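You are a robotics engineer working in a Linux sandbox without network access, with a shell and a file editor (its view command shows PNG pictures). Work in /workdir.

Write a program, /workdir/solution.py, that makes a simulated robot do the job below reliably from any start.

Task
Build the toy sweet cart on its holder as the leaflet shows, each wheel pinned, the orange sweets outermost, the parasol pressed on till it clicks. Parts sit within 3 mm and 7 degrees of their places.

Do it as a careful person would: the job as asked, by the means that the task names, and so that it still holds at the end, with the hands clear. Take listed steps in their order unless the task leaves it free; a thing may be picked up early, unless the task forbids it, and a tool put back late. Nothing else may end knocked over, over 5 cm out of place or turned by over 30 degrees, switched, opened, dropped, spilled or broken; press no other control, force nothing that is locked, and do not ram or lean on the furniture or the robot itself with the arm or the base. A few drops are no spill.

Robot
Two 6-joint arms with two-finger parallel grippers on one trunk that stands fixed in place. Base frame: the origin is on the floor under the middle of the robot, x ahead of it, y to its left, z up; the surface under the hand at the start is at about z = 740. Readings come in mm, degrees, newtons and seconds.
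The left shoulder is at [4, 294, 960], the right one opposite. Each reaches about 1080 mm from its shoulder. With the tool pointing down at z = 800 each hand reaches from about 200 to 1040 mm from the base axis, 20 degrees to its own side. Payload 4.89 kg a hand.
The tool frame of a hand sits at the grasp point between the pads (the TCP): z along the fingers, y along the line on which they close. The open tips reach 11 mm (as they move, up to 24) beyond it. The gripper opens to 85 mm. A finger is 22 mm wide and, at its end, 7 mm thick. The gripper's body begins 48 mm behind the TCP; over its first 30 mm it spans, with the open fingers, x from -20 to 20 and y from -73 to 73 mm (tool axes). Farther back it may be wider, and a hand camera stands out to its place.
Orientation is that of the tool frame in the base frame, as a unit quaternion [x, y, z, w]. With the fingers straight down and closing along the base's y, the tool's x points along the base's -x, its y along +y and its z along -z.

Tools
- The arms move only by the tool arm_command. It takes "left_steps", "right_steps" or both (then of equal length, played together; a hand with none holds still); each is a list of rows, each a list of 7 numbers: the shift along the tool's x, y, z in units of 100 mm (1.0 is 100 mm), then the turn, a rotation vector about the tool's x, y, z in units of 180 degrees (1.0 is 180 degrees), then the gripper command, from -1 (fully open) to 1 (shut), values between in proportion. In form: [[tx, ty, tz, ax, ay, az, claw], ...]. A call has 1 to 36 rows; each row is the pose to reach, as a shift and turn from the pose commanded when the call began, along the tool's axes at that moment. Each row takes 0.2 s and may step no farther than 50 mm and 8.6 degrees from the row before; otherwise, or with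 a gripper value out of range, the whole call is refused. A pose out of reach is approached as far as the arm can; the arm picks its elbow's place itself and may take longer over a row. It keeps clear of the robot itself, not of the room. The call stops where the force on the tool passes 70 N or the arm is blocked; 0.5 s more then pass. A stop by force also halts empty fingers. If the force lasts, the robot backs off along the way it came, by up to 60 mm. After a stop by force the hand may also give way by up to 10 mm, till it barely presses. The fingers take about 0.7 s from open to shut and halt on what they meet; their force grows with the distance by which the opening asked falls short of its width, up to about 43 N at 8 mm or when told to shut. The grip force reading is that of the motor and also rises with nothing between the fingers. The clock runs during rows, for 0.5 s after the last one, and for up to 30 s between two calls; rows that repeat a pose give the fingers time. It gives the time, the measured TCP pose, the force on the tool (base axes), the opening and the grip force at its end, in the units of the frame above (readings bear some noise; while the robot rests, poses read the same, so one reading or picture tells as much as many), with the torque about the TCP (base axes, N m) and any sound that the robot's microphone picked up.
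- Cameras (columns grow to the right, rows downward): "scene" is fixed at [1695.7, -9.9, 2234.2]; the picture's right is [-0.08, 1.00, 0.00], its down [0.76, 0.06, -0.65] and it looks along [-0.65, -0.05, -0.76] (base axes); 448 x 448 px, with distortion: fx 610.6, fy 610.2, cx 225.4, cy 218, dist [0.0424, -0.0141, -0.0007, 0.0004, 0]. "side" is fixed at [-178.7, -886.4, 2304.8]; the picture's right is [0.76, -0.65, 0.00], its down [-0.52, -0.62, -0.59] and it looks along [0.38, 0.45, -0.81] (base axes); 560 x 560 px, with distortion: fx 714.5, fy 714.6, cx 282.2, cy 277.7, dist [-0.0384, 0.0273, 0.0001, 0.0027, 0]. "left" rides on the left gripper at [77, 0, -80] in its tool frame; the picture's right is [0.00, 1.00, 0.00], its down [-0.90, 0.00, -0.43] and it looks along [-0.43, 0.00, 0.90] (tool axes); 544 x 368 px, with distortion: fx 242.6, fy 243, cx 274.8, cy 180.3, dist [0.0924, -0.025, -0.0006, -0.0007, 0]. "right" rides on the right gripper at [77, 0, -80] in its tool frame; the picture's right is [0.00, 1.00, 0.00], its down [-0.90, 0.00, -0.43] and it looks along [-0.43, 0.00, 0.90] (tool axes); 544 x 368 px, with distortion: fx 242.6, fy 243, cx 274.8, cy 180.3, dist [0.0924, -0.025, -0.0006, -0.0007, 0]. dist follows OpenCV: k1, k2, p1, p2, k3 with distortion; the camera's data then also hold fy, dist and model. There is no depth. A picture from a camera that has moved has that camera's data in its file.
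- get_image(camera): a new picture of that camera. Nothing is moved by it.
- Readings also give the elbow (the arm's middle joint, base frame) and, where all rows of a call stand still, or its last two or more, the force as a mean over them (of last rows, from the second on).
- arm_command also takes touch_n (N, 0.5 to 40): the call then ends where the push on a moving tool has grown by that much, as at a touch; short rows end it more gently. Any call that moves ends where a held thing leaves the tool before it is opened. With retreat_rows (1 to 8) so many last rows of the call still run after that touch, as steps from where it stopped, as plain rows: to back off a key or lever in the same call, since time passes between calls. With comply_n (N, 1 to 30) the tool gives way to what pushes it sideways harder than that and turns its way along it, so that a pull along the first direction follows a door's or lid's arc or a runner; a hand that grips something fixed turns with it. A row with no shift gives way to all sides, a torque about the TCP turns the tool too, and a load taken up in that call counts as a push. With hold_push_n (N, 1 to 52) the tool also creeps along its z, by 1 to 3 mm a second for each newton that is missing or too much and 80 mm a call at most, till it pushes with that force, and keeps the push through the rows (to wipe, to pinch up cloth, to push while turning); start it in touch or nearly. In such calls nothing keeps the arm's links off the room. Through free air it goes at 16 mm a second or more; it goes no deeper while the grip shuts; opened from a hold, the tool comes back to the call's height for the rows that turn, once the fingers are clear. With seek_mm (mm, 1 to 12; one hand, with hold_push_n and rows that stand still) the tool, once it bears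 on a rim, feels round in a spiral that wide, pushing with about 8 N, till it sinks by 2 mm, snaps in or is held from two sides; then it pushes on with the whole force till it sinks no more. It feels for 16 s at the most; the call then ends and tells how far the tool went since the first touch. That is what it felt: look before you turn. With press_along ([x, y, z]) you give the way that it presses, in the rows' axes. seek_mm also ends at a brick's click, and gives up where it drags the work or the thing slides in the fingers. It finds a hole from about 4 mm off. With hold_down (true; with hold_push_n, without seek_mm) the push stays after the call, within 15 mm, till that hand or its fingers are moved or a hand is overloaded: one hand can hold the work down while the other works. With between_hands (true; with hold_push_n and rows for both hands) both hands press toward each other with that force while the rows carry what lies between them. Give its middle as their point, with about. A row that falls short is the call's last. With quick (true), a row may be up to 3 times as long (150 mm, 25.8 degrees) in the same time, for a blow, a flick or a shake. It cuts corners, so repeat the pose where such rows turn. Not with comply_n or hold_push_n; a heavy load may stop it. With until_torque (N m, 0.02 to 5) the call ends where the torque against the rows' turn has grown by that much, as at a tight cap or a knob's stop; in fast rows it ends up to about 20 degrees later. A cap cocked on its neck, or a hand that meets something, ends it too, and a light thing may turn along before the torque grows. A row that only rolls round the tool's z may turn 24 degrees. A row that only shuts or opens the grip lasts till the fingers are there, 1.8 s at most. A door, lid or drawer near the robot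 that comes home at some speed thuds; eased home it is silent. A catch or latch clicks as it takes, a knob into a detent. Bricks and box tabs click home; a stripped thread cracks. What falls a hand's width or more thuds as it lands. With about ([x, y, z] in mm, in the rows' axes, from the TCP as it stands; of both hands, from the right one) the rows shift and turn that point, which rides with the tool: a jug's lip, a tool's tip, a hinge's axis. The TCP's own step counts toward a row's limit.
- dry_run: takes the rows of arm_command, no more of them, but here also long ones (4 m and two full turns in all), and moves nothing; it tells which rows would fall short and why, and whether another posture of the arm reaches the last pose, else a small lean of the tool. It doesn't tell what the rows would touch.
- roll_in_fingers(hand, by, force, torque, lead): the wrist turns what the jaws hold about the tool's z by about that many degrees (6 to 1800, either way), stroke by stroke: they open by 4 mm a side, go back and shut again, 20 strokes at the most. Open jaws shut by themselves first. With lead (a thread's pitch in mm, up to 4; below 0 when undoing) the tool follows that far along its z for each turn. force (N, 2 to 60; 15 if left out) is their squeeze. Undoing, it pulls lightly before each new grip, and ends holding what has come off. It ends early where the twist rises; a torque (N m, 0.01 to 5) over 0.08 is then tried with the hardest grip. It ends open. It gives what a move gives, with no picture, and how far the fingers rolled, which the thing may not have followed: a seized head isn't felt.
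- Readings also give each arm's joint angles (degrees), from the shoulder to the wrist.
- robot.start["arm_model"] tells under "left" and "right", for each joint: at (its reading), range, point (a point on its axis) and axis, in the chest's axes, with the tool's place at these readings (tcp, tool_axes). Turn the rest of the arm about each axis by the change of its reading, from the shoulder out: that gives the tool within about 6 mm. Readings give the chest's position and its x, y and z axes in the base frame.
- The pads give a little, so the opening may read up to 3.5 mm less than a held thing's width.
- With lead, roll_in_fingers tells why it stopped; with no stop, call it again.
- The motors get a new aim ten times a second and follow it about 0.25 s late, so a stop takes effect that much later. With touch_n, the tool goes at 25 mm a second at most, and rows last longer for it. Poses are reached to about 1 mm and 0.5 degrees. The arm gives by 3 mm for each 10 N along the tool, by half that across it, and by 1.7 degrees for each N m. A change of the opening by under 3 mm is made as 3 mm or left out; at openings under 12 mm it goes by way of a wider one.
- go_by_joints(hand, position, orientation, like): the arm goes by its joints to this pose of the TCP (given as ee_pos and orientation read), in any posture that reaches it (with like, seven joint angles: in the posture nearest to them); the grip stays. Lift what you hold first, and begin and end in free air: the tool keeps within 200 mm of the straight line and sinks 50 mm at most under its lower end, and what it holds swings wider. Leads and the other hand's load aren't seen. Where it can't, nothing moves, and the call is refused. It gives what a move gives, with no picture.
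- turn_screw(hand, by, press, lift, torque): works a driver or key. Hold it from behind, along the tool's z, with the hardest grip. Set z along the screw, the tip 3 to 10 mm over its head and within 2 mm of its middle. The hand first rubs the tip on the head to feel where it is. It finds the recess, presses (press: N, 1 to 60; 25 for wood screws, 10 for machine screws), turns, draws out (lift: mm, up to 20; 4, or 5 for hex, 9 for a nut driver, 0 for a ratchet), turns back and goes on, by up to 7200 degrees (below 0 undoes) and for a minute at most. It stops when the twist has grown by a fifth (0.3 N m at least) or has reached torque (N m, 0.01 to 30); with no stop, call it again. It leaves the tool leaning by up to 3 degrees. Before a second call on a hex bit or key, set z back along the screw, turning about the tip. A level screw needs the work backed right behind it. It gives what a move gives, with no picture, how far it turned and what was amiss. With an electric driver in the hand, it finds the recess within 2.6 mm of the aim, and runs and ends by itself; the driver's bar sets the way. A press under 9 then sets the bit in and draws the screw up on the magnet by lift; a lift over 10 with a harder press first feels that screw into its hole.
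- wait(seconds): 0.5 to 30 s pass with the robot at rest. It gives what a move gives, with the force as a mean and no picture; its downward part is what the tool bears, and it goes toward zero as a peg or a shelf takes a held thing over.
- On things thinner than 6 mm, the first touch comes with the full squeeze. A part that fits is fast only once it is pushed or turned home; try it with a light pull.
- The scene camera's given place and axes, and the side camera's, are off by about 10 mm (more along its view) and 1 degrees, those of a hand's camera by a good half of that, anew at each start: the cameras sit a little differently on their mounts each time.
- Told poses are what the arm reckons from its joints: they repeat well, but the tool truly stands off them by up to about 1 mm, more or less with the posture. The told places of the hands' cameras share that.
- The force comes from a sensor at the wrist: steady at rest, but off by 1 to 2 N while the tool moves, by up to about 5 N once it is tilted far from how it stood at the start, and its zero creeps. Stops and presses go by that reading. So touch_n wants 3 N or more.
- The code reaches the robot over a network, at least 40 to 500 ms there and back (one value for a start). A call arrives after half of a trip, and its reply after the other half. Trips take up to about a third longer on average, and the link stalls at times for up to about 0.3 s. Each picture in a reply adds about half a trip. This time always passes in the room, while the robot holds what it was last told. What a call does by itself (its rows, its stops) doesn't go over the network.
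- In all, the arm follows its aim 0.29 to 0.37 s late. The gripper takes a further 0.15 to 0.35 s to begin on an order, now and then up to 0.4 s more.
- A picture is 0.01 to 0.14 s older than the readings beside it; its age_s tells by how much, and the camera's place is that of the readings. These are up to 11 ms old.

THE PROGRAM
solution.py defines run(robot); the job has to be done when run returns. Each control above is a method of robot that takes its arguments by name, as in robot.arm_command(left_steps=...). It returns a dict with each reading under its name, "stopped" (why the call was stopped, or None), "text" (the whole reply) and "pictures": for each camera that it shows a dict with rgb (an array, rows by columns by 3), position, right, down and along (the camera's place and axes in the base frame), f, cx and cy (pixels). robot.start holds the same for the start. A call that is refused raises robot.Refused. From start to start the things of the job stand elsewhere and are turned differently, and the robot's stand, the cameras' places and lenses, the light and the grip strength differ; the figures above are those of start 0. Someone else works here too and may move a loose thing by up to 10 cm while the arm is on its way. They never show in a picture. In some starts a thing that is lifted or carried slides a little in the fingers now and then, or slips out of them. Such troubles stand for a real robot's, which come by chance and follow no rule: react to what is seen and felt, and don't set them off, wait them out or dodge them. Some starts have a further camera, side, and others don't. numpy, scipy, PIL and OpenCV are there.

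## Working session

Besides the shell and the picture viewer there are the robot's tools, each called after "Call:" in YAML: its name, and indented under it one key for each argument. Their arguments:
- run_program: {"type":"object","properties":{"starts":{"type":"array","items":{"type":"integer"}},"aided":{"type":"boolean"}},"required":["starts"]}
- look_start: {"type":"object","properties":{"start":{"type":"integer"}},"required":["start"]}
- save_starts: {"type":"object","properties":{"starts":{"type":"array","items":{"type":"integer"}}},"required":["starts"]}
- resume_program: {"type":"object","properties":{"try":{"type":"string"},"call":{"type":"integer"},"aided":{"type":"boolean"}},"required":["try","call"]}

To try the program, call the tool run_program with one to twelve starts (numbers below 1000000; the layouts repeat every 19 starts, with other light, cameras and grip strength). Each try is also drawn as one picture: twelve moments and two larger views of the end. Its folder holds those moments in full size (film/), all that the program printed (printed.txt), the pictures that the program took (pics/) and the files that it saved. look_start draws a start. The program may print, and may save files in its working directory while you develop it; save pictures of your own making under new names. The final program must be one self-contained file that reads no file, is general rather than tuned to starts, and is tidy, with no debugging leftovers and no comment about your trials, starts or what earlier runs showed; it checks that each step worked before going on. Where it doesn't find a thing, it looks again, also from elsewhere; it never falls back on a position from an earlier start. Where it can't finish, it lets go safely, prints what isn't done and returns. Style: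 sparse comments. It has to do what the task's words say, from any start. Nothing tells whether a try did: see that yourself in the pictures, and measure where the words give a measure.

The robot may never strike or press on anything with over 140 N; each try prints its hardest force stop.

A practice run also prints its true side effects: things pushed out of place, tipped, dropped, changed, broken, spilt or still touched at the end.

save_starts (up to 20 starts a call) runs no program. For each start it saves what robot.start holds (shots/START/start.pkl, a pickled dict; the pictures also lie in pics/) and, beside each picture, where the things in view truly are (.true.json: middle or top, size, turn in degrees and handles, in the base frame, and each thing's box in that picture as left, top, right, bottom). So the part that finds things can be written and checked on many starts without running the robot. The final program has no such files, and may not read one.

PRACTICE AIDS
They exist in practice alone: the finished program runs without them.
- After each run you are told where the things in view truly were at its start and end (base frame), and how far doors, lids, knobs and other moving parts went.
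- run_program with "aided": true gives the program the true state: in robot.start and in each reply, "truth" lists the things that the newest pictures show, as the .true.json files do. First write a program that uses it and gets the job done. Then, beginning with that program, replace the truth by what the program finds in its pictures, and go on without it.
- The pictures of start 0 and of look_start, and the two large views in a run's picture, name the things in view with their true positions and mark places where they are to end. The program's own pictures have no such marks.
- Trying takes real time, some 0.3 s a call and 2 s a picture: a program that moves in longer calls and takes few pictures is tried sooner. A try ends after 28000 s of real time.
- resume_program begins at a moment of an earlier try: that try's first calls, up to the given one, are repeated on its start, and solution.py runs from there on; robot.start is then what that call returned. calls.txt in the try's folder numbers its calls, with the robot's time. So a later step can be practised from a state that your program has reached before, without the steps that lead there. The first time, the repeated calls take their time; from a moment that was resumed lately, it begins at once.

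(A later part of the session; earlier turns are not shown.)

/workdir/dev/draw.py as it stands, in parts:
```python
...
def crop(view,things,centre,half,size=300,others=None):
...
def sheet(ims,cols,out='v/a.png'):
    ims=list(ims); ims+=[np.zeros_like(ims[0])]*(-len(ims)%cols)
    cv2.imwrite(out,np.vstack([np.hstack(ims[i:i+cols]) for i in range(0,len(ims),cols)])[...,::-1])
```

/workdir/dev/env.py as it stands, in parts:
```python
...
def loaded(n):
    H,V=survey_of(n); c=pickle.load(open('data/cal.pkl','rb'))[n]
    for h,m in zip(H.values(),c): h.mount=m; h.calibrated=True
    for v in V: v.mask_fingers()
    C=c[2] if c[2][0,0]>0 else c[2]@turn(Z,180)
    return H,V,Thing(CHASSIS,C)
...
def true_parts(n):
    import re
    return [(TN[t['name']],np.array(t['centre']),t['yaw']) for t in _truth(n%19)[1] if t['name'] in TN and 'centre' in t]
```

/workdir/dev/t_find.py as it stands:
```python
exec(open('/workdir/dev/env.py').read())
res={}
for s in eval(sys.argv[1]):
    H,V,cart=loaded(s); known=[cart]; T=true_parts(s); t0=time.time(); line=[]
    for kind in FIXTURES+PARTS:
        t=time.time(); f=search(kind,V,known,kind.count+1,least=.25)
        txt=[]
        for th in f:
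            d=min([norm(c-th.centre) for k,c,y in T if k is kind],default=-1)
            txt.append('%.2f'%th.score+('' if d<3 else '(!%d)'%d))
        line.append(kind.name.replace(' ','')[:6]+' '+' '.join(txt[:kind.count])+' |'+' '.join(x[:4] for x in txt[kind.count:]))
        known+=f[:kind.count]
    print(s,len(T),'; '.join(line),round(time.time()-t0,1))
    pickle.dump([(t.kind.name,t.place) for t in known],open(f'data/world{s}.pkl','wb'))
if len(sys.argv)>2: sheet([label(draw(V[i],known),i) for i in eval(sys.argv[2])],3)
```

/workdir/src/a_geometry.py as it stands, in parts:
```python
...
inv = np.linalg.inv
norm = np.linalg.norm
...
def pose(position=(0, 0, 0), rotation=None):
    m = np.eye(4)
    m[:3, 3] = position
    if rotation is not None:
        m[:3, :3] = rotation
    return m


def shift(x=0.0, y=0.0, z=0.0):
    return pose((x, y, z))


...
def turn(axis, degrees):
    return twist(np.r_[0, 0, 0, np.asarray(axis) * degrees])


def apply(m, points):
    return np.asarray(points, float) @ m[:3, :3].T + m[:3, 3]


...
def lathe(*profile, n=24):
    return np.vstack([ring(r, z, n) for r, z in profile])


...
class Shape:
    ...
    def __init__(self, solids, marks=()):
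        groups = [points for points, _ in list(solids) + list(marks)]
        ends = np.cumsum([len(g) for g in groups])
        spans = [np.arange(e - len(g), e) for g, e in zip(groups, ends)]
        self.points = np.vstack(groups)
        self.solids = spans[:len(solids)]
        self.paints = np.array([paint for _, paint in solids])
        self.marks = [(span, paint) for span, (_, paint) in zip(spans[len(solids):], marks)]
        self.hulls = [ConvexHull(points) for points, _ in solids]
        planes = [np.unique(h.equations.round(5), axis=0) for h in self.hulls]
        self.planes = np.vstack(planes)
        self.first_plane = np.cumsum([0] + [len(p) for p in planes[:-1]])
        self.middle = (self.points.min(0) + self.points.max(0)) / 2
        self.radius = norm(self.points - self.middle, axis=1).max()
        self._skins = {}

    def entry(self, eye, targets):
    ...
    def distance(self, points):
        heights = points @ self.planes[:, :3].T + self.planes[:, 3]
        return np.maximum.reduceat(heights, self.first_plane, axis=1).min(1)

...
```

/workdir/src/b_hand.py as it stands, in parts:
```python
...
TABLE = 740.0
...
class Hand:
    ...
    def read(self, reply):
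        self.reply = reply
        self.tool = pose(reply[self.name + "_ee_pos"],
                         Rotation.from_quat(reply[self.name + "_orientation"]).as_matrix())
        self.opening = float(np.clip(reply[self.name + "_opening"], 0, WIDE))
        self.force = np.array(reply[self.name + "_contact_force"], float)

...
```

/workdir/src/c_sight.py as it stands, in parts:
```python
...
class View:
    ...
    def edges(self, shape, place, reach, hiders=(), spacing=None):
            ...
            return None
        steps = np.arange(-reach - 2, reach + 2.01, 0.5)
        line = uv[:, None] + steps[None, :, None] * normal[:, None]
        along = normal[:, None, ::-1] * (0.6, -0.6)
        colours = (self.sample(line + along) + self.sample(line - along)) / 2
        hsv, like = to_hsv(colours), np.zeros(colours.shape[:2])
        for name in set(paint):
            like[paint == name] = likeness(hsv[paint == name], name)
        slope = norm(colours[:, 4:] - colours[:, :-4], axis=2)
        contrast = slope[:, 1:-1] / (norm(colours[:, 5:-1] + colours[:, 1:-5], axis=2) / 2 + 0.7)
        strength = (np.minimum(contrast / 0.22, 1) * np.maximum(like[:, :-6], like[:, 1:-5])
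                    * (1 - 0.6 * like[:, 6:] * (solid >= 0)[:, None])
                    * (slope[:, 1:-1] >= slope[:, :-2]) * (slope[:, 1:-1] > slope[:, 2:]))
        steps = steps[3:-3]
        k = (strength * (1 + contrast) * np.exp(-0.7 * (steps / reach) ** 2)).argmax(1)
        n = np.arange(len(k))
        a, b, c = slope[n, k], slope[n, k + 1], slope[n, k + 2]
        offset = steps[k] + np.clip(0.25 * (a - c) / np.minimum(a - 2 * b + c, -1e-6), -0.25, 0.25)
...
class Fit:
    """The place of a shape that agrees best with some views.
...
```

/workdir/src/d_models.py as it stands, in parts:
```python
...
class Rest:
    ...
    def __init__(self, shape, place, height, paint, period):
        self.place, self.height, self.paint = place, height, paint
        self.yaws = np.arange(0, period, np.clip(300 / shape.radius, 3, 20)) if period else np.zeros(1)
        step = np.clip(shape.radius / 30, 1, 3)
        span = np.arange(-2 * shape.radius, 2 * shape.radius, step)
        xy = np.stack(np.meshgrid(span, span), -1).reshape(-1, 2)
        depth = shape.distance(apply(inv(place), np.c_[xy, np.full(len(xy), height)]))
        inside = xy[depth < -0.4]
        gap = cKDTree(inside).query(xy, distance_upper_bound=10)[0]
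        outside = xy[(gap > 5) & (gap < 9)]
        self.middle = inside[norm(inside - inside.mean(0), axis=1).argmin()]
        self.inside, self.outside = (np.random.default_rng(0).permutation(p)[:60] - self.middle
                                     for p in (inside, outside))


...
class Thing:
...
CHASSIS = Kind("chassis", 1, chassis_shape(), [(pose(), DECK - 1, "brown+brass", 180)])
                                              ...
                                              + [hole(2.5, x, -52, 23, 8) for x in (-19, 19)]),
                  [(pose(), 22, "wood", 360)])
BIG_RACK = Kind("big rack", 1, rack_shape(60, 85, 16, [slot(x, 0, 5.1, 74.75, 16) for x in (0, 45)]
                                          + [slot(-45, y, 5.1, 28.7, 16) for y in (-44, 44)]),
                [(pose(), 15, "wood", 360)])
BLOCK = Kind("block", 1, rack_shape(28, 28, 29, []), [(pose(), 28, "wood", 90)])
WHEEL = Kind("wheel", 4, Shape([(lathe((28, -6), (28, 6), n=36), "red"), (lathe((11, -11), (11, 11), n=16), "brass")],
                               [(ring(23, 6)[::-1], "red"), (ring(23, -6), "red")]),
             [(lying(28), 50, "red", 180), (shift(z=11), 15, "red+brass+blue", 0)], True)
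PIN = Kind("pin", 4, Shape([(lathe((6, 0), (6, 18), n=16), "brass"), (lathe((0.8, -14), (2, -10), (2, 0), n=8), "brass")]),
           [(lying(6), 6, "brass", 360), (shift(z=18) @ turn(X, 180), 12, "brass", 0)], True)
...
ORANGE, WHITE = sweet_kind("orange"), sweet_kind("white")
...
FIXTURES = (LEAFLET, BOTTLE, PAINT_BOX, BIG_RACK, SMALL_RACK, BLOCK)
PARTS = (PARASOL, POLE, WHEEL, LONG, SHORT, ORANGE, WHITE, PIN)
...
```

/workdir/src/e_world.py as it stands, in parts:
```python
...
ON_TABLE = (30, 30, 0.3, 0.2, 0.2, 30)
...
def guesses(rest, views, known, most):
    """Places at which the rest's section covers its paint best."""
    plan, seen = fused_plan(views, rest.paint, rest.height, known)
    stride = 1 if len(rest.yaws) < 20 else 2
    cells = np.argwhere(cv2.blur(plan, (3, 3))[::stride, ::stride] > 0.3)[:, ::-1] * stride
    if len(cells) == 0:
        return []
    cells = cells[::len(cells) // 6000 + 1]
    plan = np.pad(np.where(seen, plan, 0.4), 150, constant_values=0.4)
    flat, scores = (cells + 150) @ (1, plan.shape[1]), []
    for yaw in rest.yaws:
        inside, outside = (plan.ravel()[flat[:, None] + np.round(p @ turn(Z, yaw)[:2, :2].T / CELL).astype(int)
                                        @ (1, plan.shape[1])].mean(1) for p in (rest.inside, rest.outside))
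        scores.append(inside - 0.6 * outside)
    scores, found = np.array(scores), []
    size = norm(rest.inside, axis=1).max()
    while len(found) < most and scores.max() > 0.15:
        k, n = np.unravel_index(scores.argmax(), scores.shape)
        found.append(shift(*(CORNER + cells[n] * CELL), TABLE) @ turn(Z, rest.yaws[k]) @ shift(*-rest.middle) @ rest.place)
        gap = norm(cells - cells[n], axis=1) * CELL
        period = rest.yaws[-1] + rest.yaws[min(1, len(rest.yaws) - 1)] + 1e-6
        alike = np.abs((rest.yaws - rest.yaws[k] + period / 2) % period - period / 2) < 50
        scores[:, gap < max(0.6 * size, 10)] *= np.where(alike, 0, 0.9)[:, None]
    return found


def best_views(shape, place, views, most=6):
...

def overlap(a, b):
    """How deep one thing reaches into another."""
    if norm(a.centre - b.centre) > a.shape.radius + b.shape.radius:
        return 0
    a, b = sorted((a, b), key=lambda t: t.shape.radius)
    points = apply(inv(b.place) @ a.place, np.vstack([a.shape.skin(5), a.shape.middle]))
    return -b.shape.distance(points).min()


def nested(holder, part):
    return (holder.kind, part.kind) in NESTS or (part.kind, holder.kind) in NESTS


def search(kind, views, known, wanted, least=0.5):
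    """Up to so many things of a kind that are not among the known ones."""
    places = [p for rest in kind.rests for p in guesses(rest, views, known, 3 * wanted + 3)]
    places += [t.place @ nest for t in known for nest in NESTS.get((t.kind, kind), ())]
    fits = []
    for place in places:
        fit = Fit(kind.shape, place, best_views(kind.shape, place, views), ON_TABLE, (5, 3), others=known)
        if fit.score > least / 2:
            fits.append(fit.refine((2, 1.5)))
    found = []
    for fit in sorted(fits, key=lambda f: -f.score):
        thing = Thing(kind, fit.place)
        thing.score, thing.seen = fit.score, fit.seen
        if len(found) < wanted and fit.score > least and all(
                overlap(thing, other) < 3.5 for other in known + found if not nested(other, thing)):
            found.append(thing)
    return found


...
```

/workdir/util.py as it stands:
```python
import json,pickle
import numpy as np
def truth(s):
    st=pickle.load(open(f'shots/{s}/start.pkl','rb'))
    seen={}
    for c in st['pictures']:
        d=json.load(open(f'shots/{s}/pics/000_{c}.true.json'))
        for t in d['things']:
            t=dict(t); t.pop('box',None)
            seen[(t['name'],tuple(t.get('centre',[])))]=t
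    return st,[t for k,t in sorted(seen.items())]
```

```bash
cd /workdir; python3 - <<'E'
s=open('src/e_world.py').read()
s=s.replace("plan = np.pad(np.where(seen, plan, 0.4), 150, constant_values=0.4)","plan = np.pad(np.where(seen, plan ** 2, 0.3), 150, constant_values=0.3)")
s=s.replace("scores.append(inside - 0.6 * outside)","scores.append(inside - 0.7 * outside)").replace("scores.max() > 0.15","scores.max() > 0.1")
old=s[s.index("def overlap"):s.index("def nested")]
s=s.replace(old,'''def overlap(a, b):
    """The share of the smaller thing that lies within the other."""
    if norm(a.centre - b.centre) > a.shape.radius + b.shape.radius:
        return 0
    a, b = sorted((a, b), key=lambda t: t.shape.radius)
    return (b.shape.distance(apply(inv(b.place) @ a.place, a.shape.core)) < 0).mean()


''')
s=s.replace("overlap(thing, other) < 3.5","overlap(thing, other) < 0.05")
s=s.replace('''        fit = Fit(kind.shape, place, best_views(kind.shape, place, views), ON_TABLE, (5, 3), others=known)''','''        fit = Fit(kind.shape, place, best_views(kind.shape, place, views), ON_TABLE,
                  (8, 5, 3) if kind.shape.radius > 45 else (4, 3), others=known)''')
open('src/e_world.py','w').write(s)
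s=open('src/a_geometry.py').read()
s=s.replace('''        self._skins = {}
''','''        cloud = np.random.default_rng(0).uniform(self.points.min(0), self.points.max(0), (1500, 3))
        self.core = cloud[self.distance(cloud) < -0.5][:300]
        self._skins = {}
''')
open('src/a_geometry.py','w').write(s)
s=open('src/d_models.py').read()
s=s.replace('''        gap = cKDTree(inside).query(xy, distance_upper_bound=10)[0]
        outside = xy[(gap > 5) & (gap < 9)]''','''        gap = cKDTree(inside).query(xy, distance_upper_bound=20)[0]
        outside = xy[(gap > 4) & (gap < min(8 + shape.radius / 12, 18))]''')
s=s.replace("permutation(p)[:60]","permutation(p)[:100]")
s=s.replace('[(pose(), 22, "wood", 360)]','[(pose(), 14, "wood", 360)]').replace('[(pose(), 15, "wood", 360)]','[(pose(), 10, "wood+green+blue", 360)]').replace('[(pose(), 28, "wood", 90)]','[(pose(), 16, "wood", 90)]')
s=s.replace('(lathe((6, 0), (6, 18), n=16), "brass")','(lathe((6, 0), (6, 16), (4.3, 18), n=16), "brass")')
open('src/d_models.py','w').write(s)
s=open('src/c_sight.py').read()
s=s.replace('''        slope = norm(colours[:, 4:] - colours[:, :-4], axis=2)
''','''        metal = paint == "brass"
        colours[metal] *= 3 / (norm(colours[metal], axis=2, keepdims=True) + 1)
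        slope = norm(colours[:, 4:] - colours[:, :-4], axis=2)
''')
open('src/c_sight.py','w').write(s)
E
python3 dev/t_find.py "range(0,19,2)" > v/o1.txt & python3 dev/t_find.py "range(1,19,2)" > v/o2.txt; wait; sort -n v/o1.txt v/o2.txt
```

```text
0 16 leafle 0.86 |0.40; bottle 0.63 |; paintb 0.84 |0.53; bigrac 0.92 |; smallr 0.93 0.93 |; block 0.86 |; paraso 0.66 |; pole 0.72 |; wheel 0.80 0.74 0.67 0.61 |; longbo 0.76 0.66 |; shortb 0.75 0.72 |; orange 0.86 0.83 |; whites 0.81 0.44(!324) |0.41; pin 0.84 0.79 0.75 0.72 | 11.2
1 16 leafle 0.90 |0.50; bottle 0.53 |0.28; paintb 0.74 |0.58; bigrac 0.93 |; smallr 0.93 0.92 |; block 0.90 |; paraso 0.76 |; pole 0.81 |; wheel 0.84 0.81 0.77 0.77 |; longbo 0.80 0.74 |; shortb 0.72 0.70 |; orange 0.86 0.76 |; whites 0.86 0.85 |0.39; pin 0.85 0.74 0.64 0.60 | 11.5
2 16 leafle 0.81 |0.46; bottle 0.66 |; paintb 0.31 |0.26; bigrac 0.74 |; smallr 0.86 0.69 |; block 0.43 |0.29; paraso 0.54 |; pole 0.80 |0.55; wheel 0.76 0.72 0.68 0.62 |; longbo 0.67 0.62 |; shortb 0.69 0.66 |; orange 0.73 0.72 |; whites 0.65 0.43(!481) |0.41; pin 0.86 0.76 0.65 0.31(!624) |0.27 11.2
3 16 leafle 0.90 |; bottle 0.69 |0.52; paintb 0.77 |; bigrac 0.93 |; smallr 0.88 0.56 |0.31; block 0.84 |0.39; paraso 0.61 |; pole 0.72 |0.43; wheel 0.80 0.79 0.70 0.70 |; longbo 0.86 0.65 |; shortb 0.77 0.68 |0.33; orange 0.83 0.80 |; whites 0.72 0.48(!469) |0.48; pin 0.87 0.77 0.73 0.68 |0.28 11.6
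4 16 leafle 0.87 |0.47; bottle 0.58 |0.30; paintb 0.29 |; bigrac 0.91 |; smallr 0.89 0.74 |; block 0.85 |; paraso 0.63 |; pole 0.71 |; wheel 0.82 0.73 0.71 0.71 |; longbo 0.69 0.66 |; shortb 0.69 0.68 |0.54; orange 0.74 0.63 |; whites 0.87 0.76 |0.45; pin 0.82 0.76 0.70 0.63 | 11.1
5 16 leafle 0.95 |0.37; bottle 0.64 |; paintb 0.48 |0.48; bigrac 0.94 |0.25; smallr 0.97 0.92 |; block 0.88 |0.27; paraso 0.73 |; pole 0.82 |0.40; wheel 0.86 0.80 0.77 0.75 |; longbo 0.86 0.66 |; shortb 0.81 0.77 |0.27; orange 0.80 0.67 |; whites 0.88 0.73 |0.36; pin 0.78 0.66 0.61 0.55 |0.26 11.0
6 16 leafle 0.91 |0.51; bottle 0.53 |0.26; paintb 0.57 |0.50; bigrac 0.91 |; smallr 0.91 0.90 |; block 0.76 |; paraso 0.63 |; pole 0.68 |0.31; wheel 0.66 0.64 0.63 0.63 |; longbo 0.76 0.73 |; shortb 0.69 0.63 |0.40; orange 0.71 0.56 |; whites 0.86 0.78 |0.44; pin 0.88 0.67(!3) 0.57 0.34 | 11.5
7 16 leafle 0.92 |0.31; bottle 0.65 |0.39; paintb 0.26 |; bigrac 0.90 |0.26; smallr 0.90 0.86 |0.26; block 0.86 |; paraso 0.68 |; pole 0.70 |; wheel 0.80 0.77 0.74 0.71 |; longbo 0.82 0.64 |; shortb 0.65 0.63 |; orange 0.74 0.73 |; whites 0.90 0.79 |0.46; pin 0.76 0.74 0.67 0.63 | 11.3
8 16 leafle 0.44 |0.42; bottle 0.56 |0.39; paintb 0.55 |0.30; bigrac 0.92 |; smallr 0.87 0.87 |; block 0.66 |; paraso 0.68 |; pole 0.77 |; wheel 0.73 0.70 0.66 0.62 |; longbo 0.93 0.78 |; shortb 0.75 0.74 |; orange 0.91 0.79 |; whites 0.89 0.53(!530) |0.43; pin 0.77 0.75 0.71 0.51(!770) |0.37 11.3
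9 16 leafle 0.66 |0.31; bottle 0.58 |; paintb 0.35 |; bigrac 0.92 |; smallr 0.93 0.69 |; block 0.85 |; paraso 0.64 |; pole 0.68 |; wheel 0.84 0.73 0.71 0.69 |; longbo 0.86 0.66 |; shortb 0.74 0.71 |; orange 0.76 0.75 |; whites 0.82 0.44(!778) |0.36; pin 0.85 0.79 0.74 0.74 | 11.2
10 16 leafle 0.72 |0.37; bottle 0.82 |; paintb 0.74 |; bigrac 0.81 |; smallr 0.86 0.68 |; block 0.84 |; paraso 0.58 |; pole 0.70 |0.55; wheel 0.75 0.70 0.65 0.64 |; longbo 0.76 0.62 |; shortb 0.67 0.66 |0.35; orange 0.83 0.83 |; whites 0.87 0.81 |0.37; pin 0.84 0.82 0.75 0.71 | 11.8
11 16 leafle 0.88 |0.44; bottle 0.65 |0.32; paintb 0.78 |; bigrac 0.91 |; smallr 0.90 0.90 |; block 0.84 |; paraso 0.66 |; pole 0.63 |0.62; wheel 0.76 0.73 0.71 0.60 |; longbo 0.77 0.69 |; shortb 0.68 0.67 |; orange 0.83 0.79 |; whites 0.82 0.77 |0.46; pin 0.86 0.80 0.73 0.71 | 12.0
12 16 leafle 0.85 |0.41; bottle 0.73 |; paintb 0.84 |; bigrac 0.68 |; smallr 0.92 0.60 |; block 0.87 |; paraso 0.56 |; pole 0.72 |0.32; wheel 0.77 0.73 0.67 0.65 |; longbo 0.83 0.66 |; shortb 0.70 0.61 |; orange 0.89 0.74 |; whites 0.83 0.77 |0.46; pin 0.82 0.81 0.69 0.66 | 11.1
13 16 leafle 0.92 |0.47; bottle 0.62 |; paintb 0.87 |0.50; bigrac 0.71 |; smallr 0.90 0.70 |0.35; block 0.84 |0.37; paraso 0.61 |; pole 0.77 |0.45; wheel 0.77 0.76 0.74 0.68 |; longbo 0.83 0.78 |; shortb 0.74 0.69 |; orange 0.87 0.72 |; whites 0.82 0.77 |0.47; pin 0.80 0.78 0.72 0.70 | 11.1
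14 16 leafle 0.94 |0.52; bottle 0.54 |0.41; paintb 0.67 |0.52; bigrac 0.94 |; smallr 0.93 0.92 |; block 0.85 |0.33; paraso 0.71 |; pole 0.65 |0.48; wheel 0.71 0.69 0.66 0.62 |; longbo 0.75 0.75 |; shortb 0.68 0.63 |; orange 0.90 0.84 |; whites 0.78 0.71 |0.52; pin 0.86 0.82 0.76 0.58 | 11.1
15 16 leafle 0.87 |0.25; bottle 0.91 |; paintb 0.89 |; bigrac 0.63 |0.29; smallr 0.91 0.90 |0.29; block 0.86 |; paraso 0.61 |; pole 0.67 |0.65; wheel 0.81 0.76 0.76 0.75 |; longbo 0.85 0.72 |; shortb 0.79 0.77 |0.41; orange 0.80 0.78 |; whites 0.98 0.90 |0.48; pin 0.86 0.79 0.70 0.60 | 10.8
16 16 leafle 0.52 |0.46; bottle 0.53 |; paintb 0.28 |; bigrac 0.94 |; smallr 0.89 0.70 |; block 0.87 |; paraso 0.70 |; pole 0.66 |; wheel 0.74 0.73 0.70 0.69 |; longbo 0.85 0.66 |; shortb 0.71 0.65 |; orange 0.84 0.82 |; whites 0.90 0.39(!218) |0.38; pin 0.80 0.72 0.72 0.70 |0.32 11.2
17 16 leafle 0.86 |0.53; bottle 0.53 |0.34; paintb 0.77 |0.52; bigrac 0.86 |; smallr 0.93 0.89 |; block 0.84 |0.45; paraso 0.72 |; pole 0.76 |0.48; wheel 0.76 0.74 0.72 0.72 |; longbo 0.78 0.72 |; shortb 0.85 0.74(!934) |0.68; orange 0.77 0.73 |; whites 0.75 0.75 |0.52; pin 0.87 0.80 0.79 0.69 | 11.4
18 16 leafle 0.88 |0.42; bottle 0.60 |0.39; paintb 0.65 |; bigrac 0.68 |; smallr 0.90 0.85 |; block 0.81 |; paraso 0.70 |; pole 0.66 |0.51; wheel 0.72 0.71 0.69 0.65 |; longbo 0.65 0.63 |; shortb 0.67 0.66 |0.33; orange 0.79 0.64 |; whites 0.81 0.76 |0.45; pin 0.71 0.68(!3) 0.64 0.57 | 10.0
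```

```bash
cd /workdir; cat >> dev/env.py <<'E'
KINDS={k.name:k for k in (CHASSIS,)+FIXTURES+PARTS}
def world_of(s): return [Thing(KINDS[k],p) for k,p in pickle.load(open(f'data/world{s}.pkl','rb'))]
def true_place(k,cen,yaw):
    if k is PIN: return pose(cen)@turn(Z,yaw)@turn(X,90)@shift(z=-2)
    if k is WHEEL: return pose(cen)@turn(Z,yaw)@(turn(Y,-90) if cen[2]>760 else pose())
    if k in(ORANGE,WHITE): return shift(cen[0],cen[1],TABLE)
    return shift(cen[0],cen[1],cen[2]-16)@turn(Z,yaw)
E
python3 - <<'E'
exec(open('/workdir/dev/env.py').read())
c=[]
for s,kind in((0,WHITE),(2,WHITE),(8,WHITE),(9,WHITE),(16,WHITE),(2,PIN),(8,PIN),(6,PIN)):
    H,V,cart=loaded(s); W=world_of(s)
    T=[t for t in true_parts(s) if t[0] is kind]; oth=[w for w in W if w.kind is not kind]
    fs=[Fit(kind.shape,true_place(*t),best_views(kind.shape,true_place(*t),V),ON_TABLE,(2,1.5),others=oth) for t in T]
    k=int(np.argmin([f.score for f in fs])); f=fs[k]; print(s,[round(f.score,2) for f in fs],f.seen,apply(inv(cart.place),T[k][1]))
    c+=[crop(v,[Thing(kind,f.place)],T[k][1],36,200,others=oth) for v in (best_views(kind.shape,f.place,V,8)*8)[:8]]
sheet(c,8)
E
```

```text
0 [np.float64(0.53), np.float64(0.82)] 66 [-91.04  24.34  20.87]
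2 [np.float64(0.65), np.float64(0.68)] 421 [  11.83 -139.84   21.27]
8 [np.float64(0.49), np.float64(0.9)] 80 [96.53 25.98 20.77]
9 [np.float64(0.81), np.float64(0.71)] 458 [ -32.21 -204.45   20.65]
16 [np.float64(0.9), np.float64(0.66)] 308 [61.23 95.75 20.93]
2 [np.float64(0.76), np.float64(0.67), np.float64(0.84), np.float64(0.65)] 203 [ 163.71 -241.03    6.28]
8 [np.float64(0.76), np.float64(0.78), np.float64(0.7), np.float64(0.59)] 221 [ -11.81 -483.95    5.9 ]
6 [np.float64(0.53), np.float64(0.58), np.float64(0.88), np.float64(0.61)] 30 [-89.53 -34.36   5.93]
```

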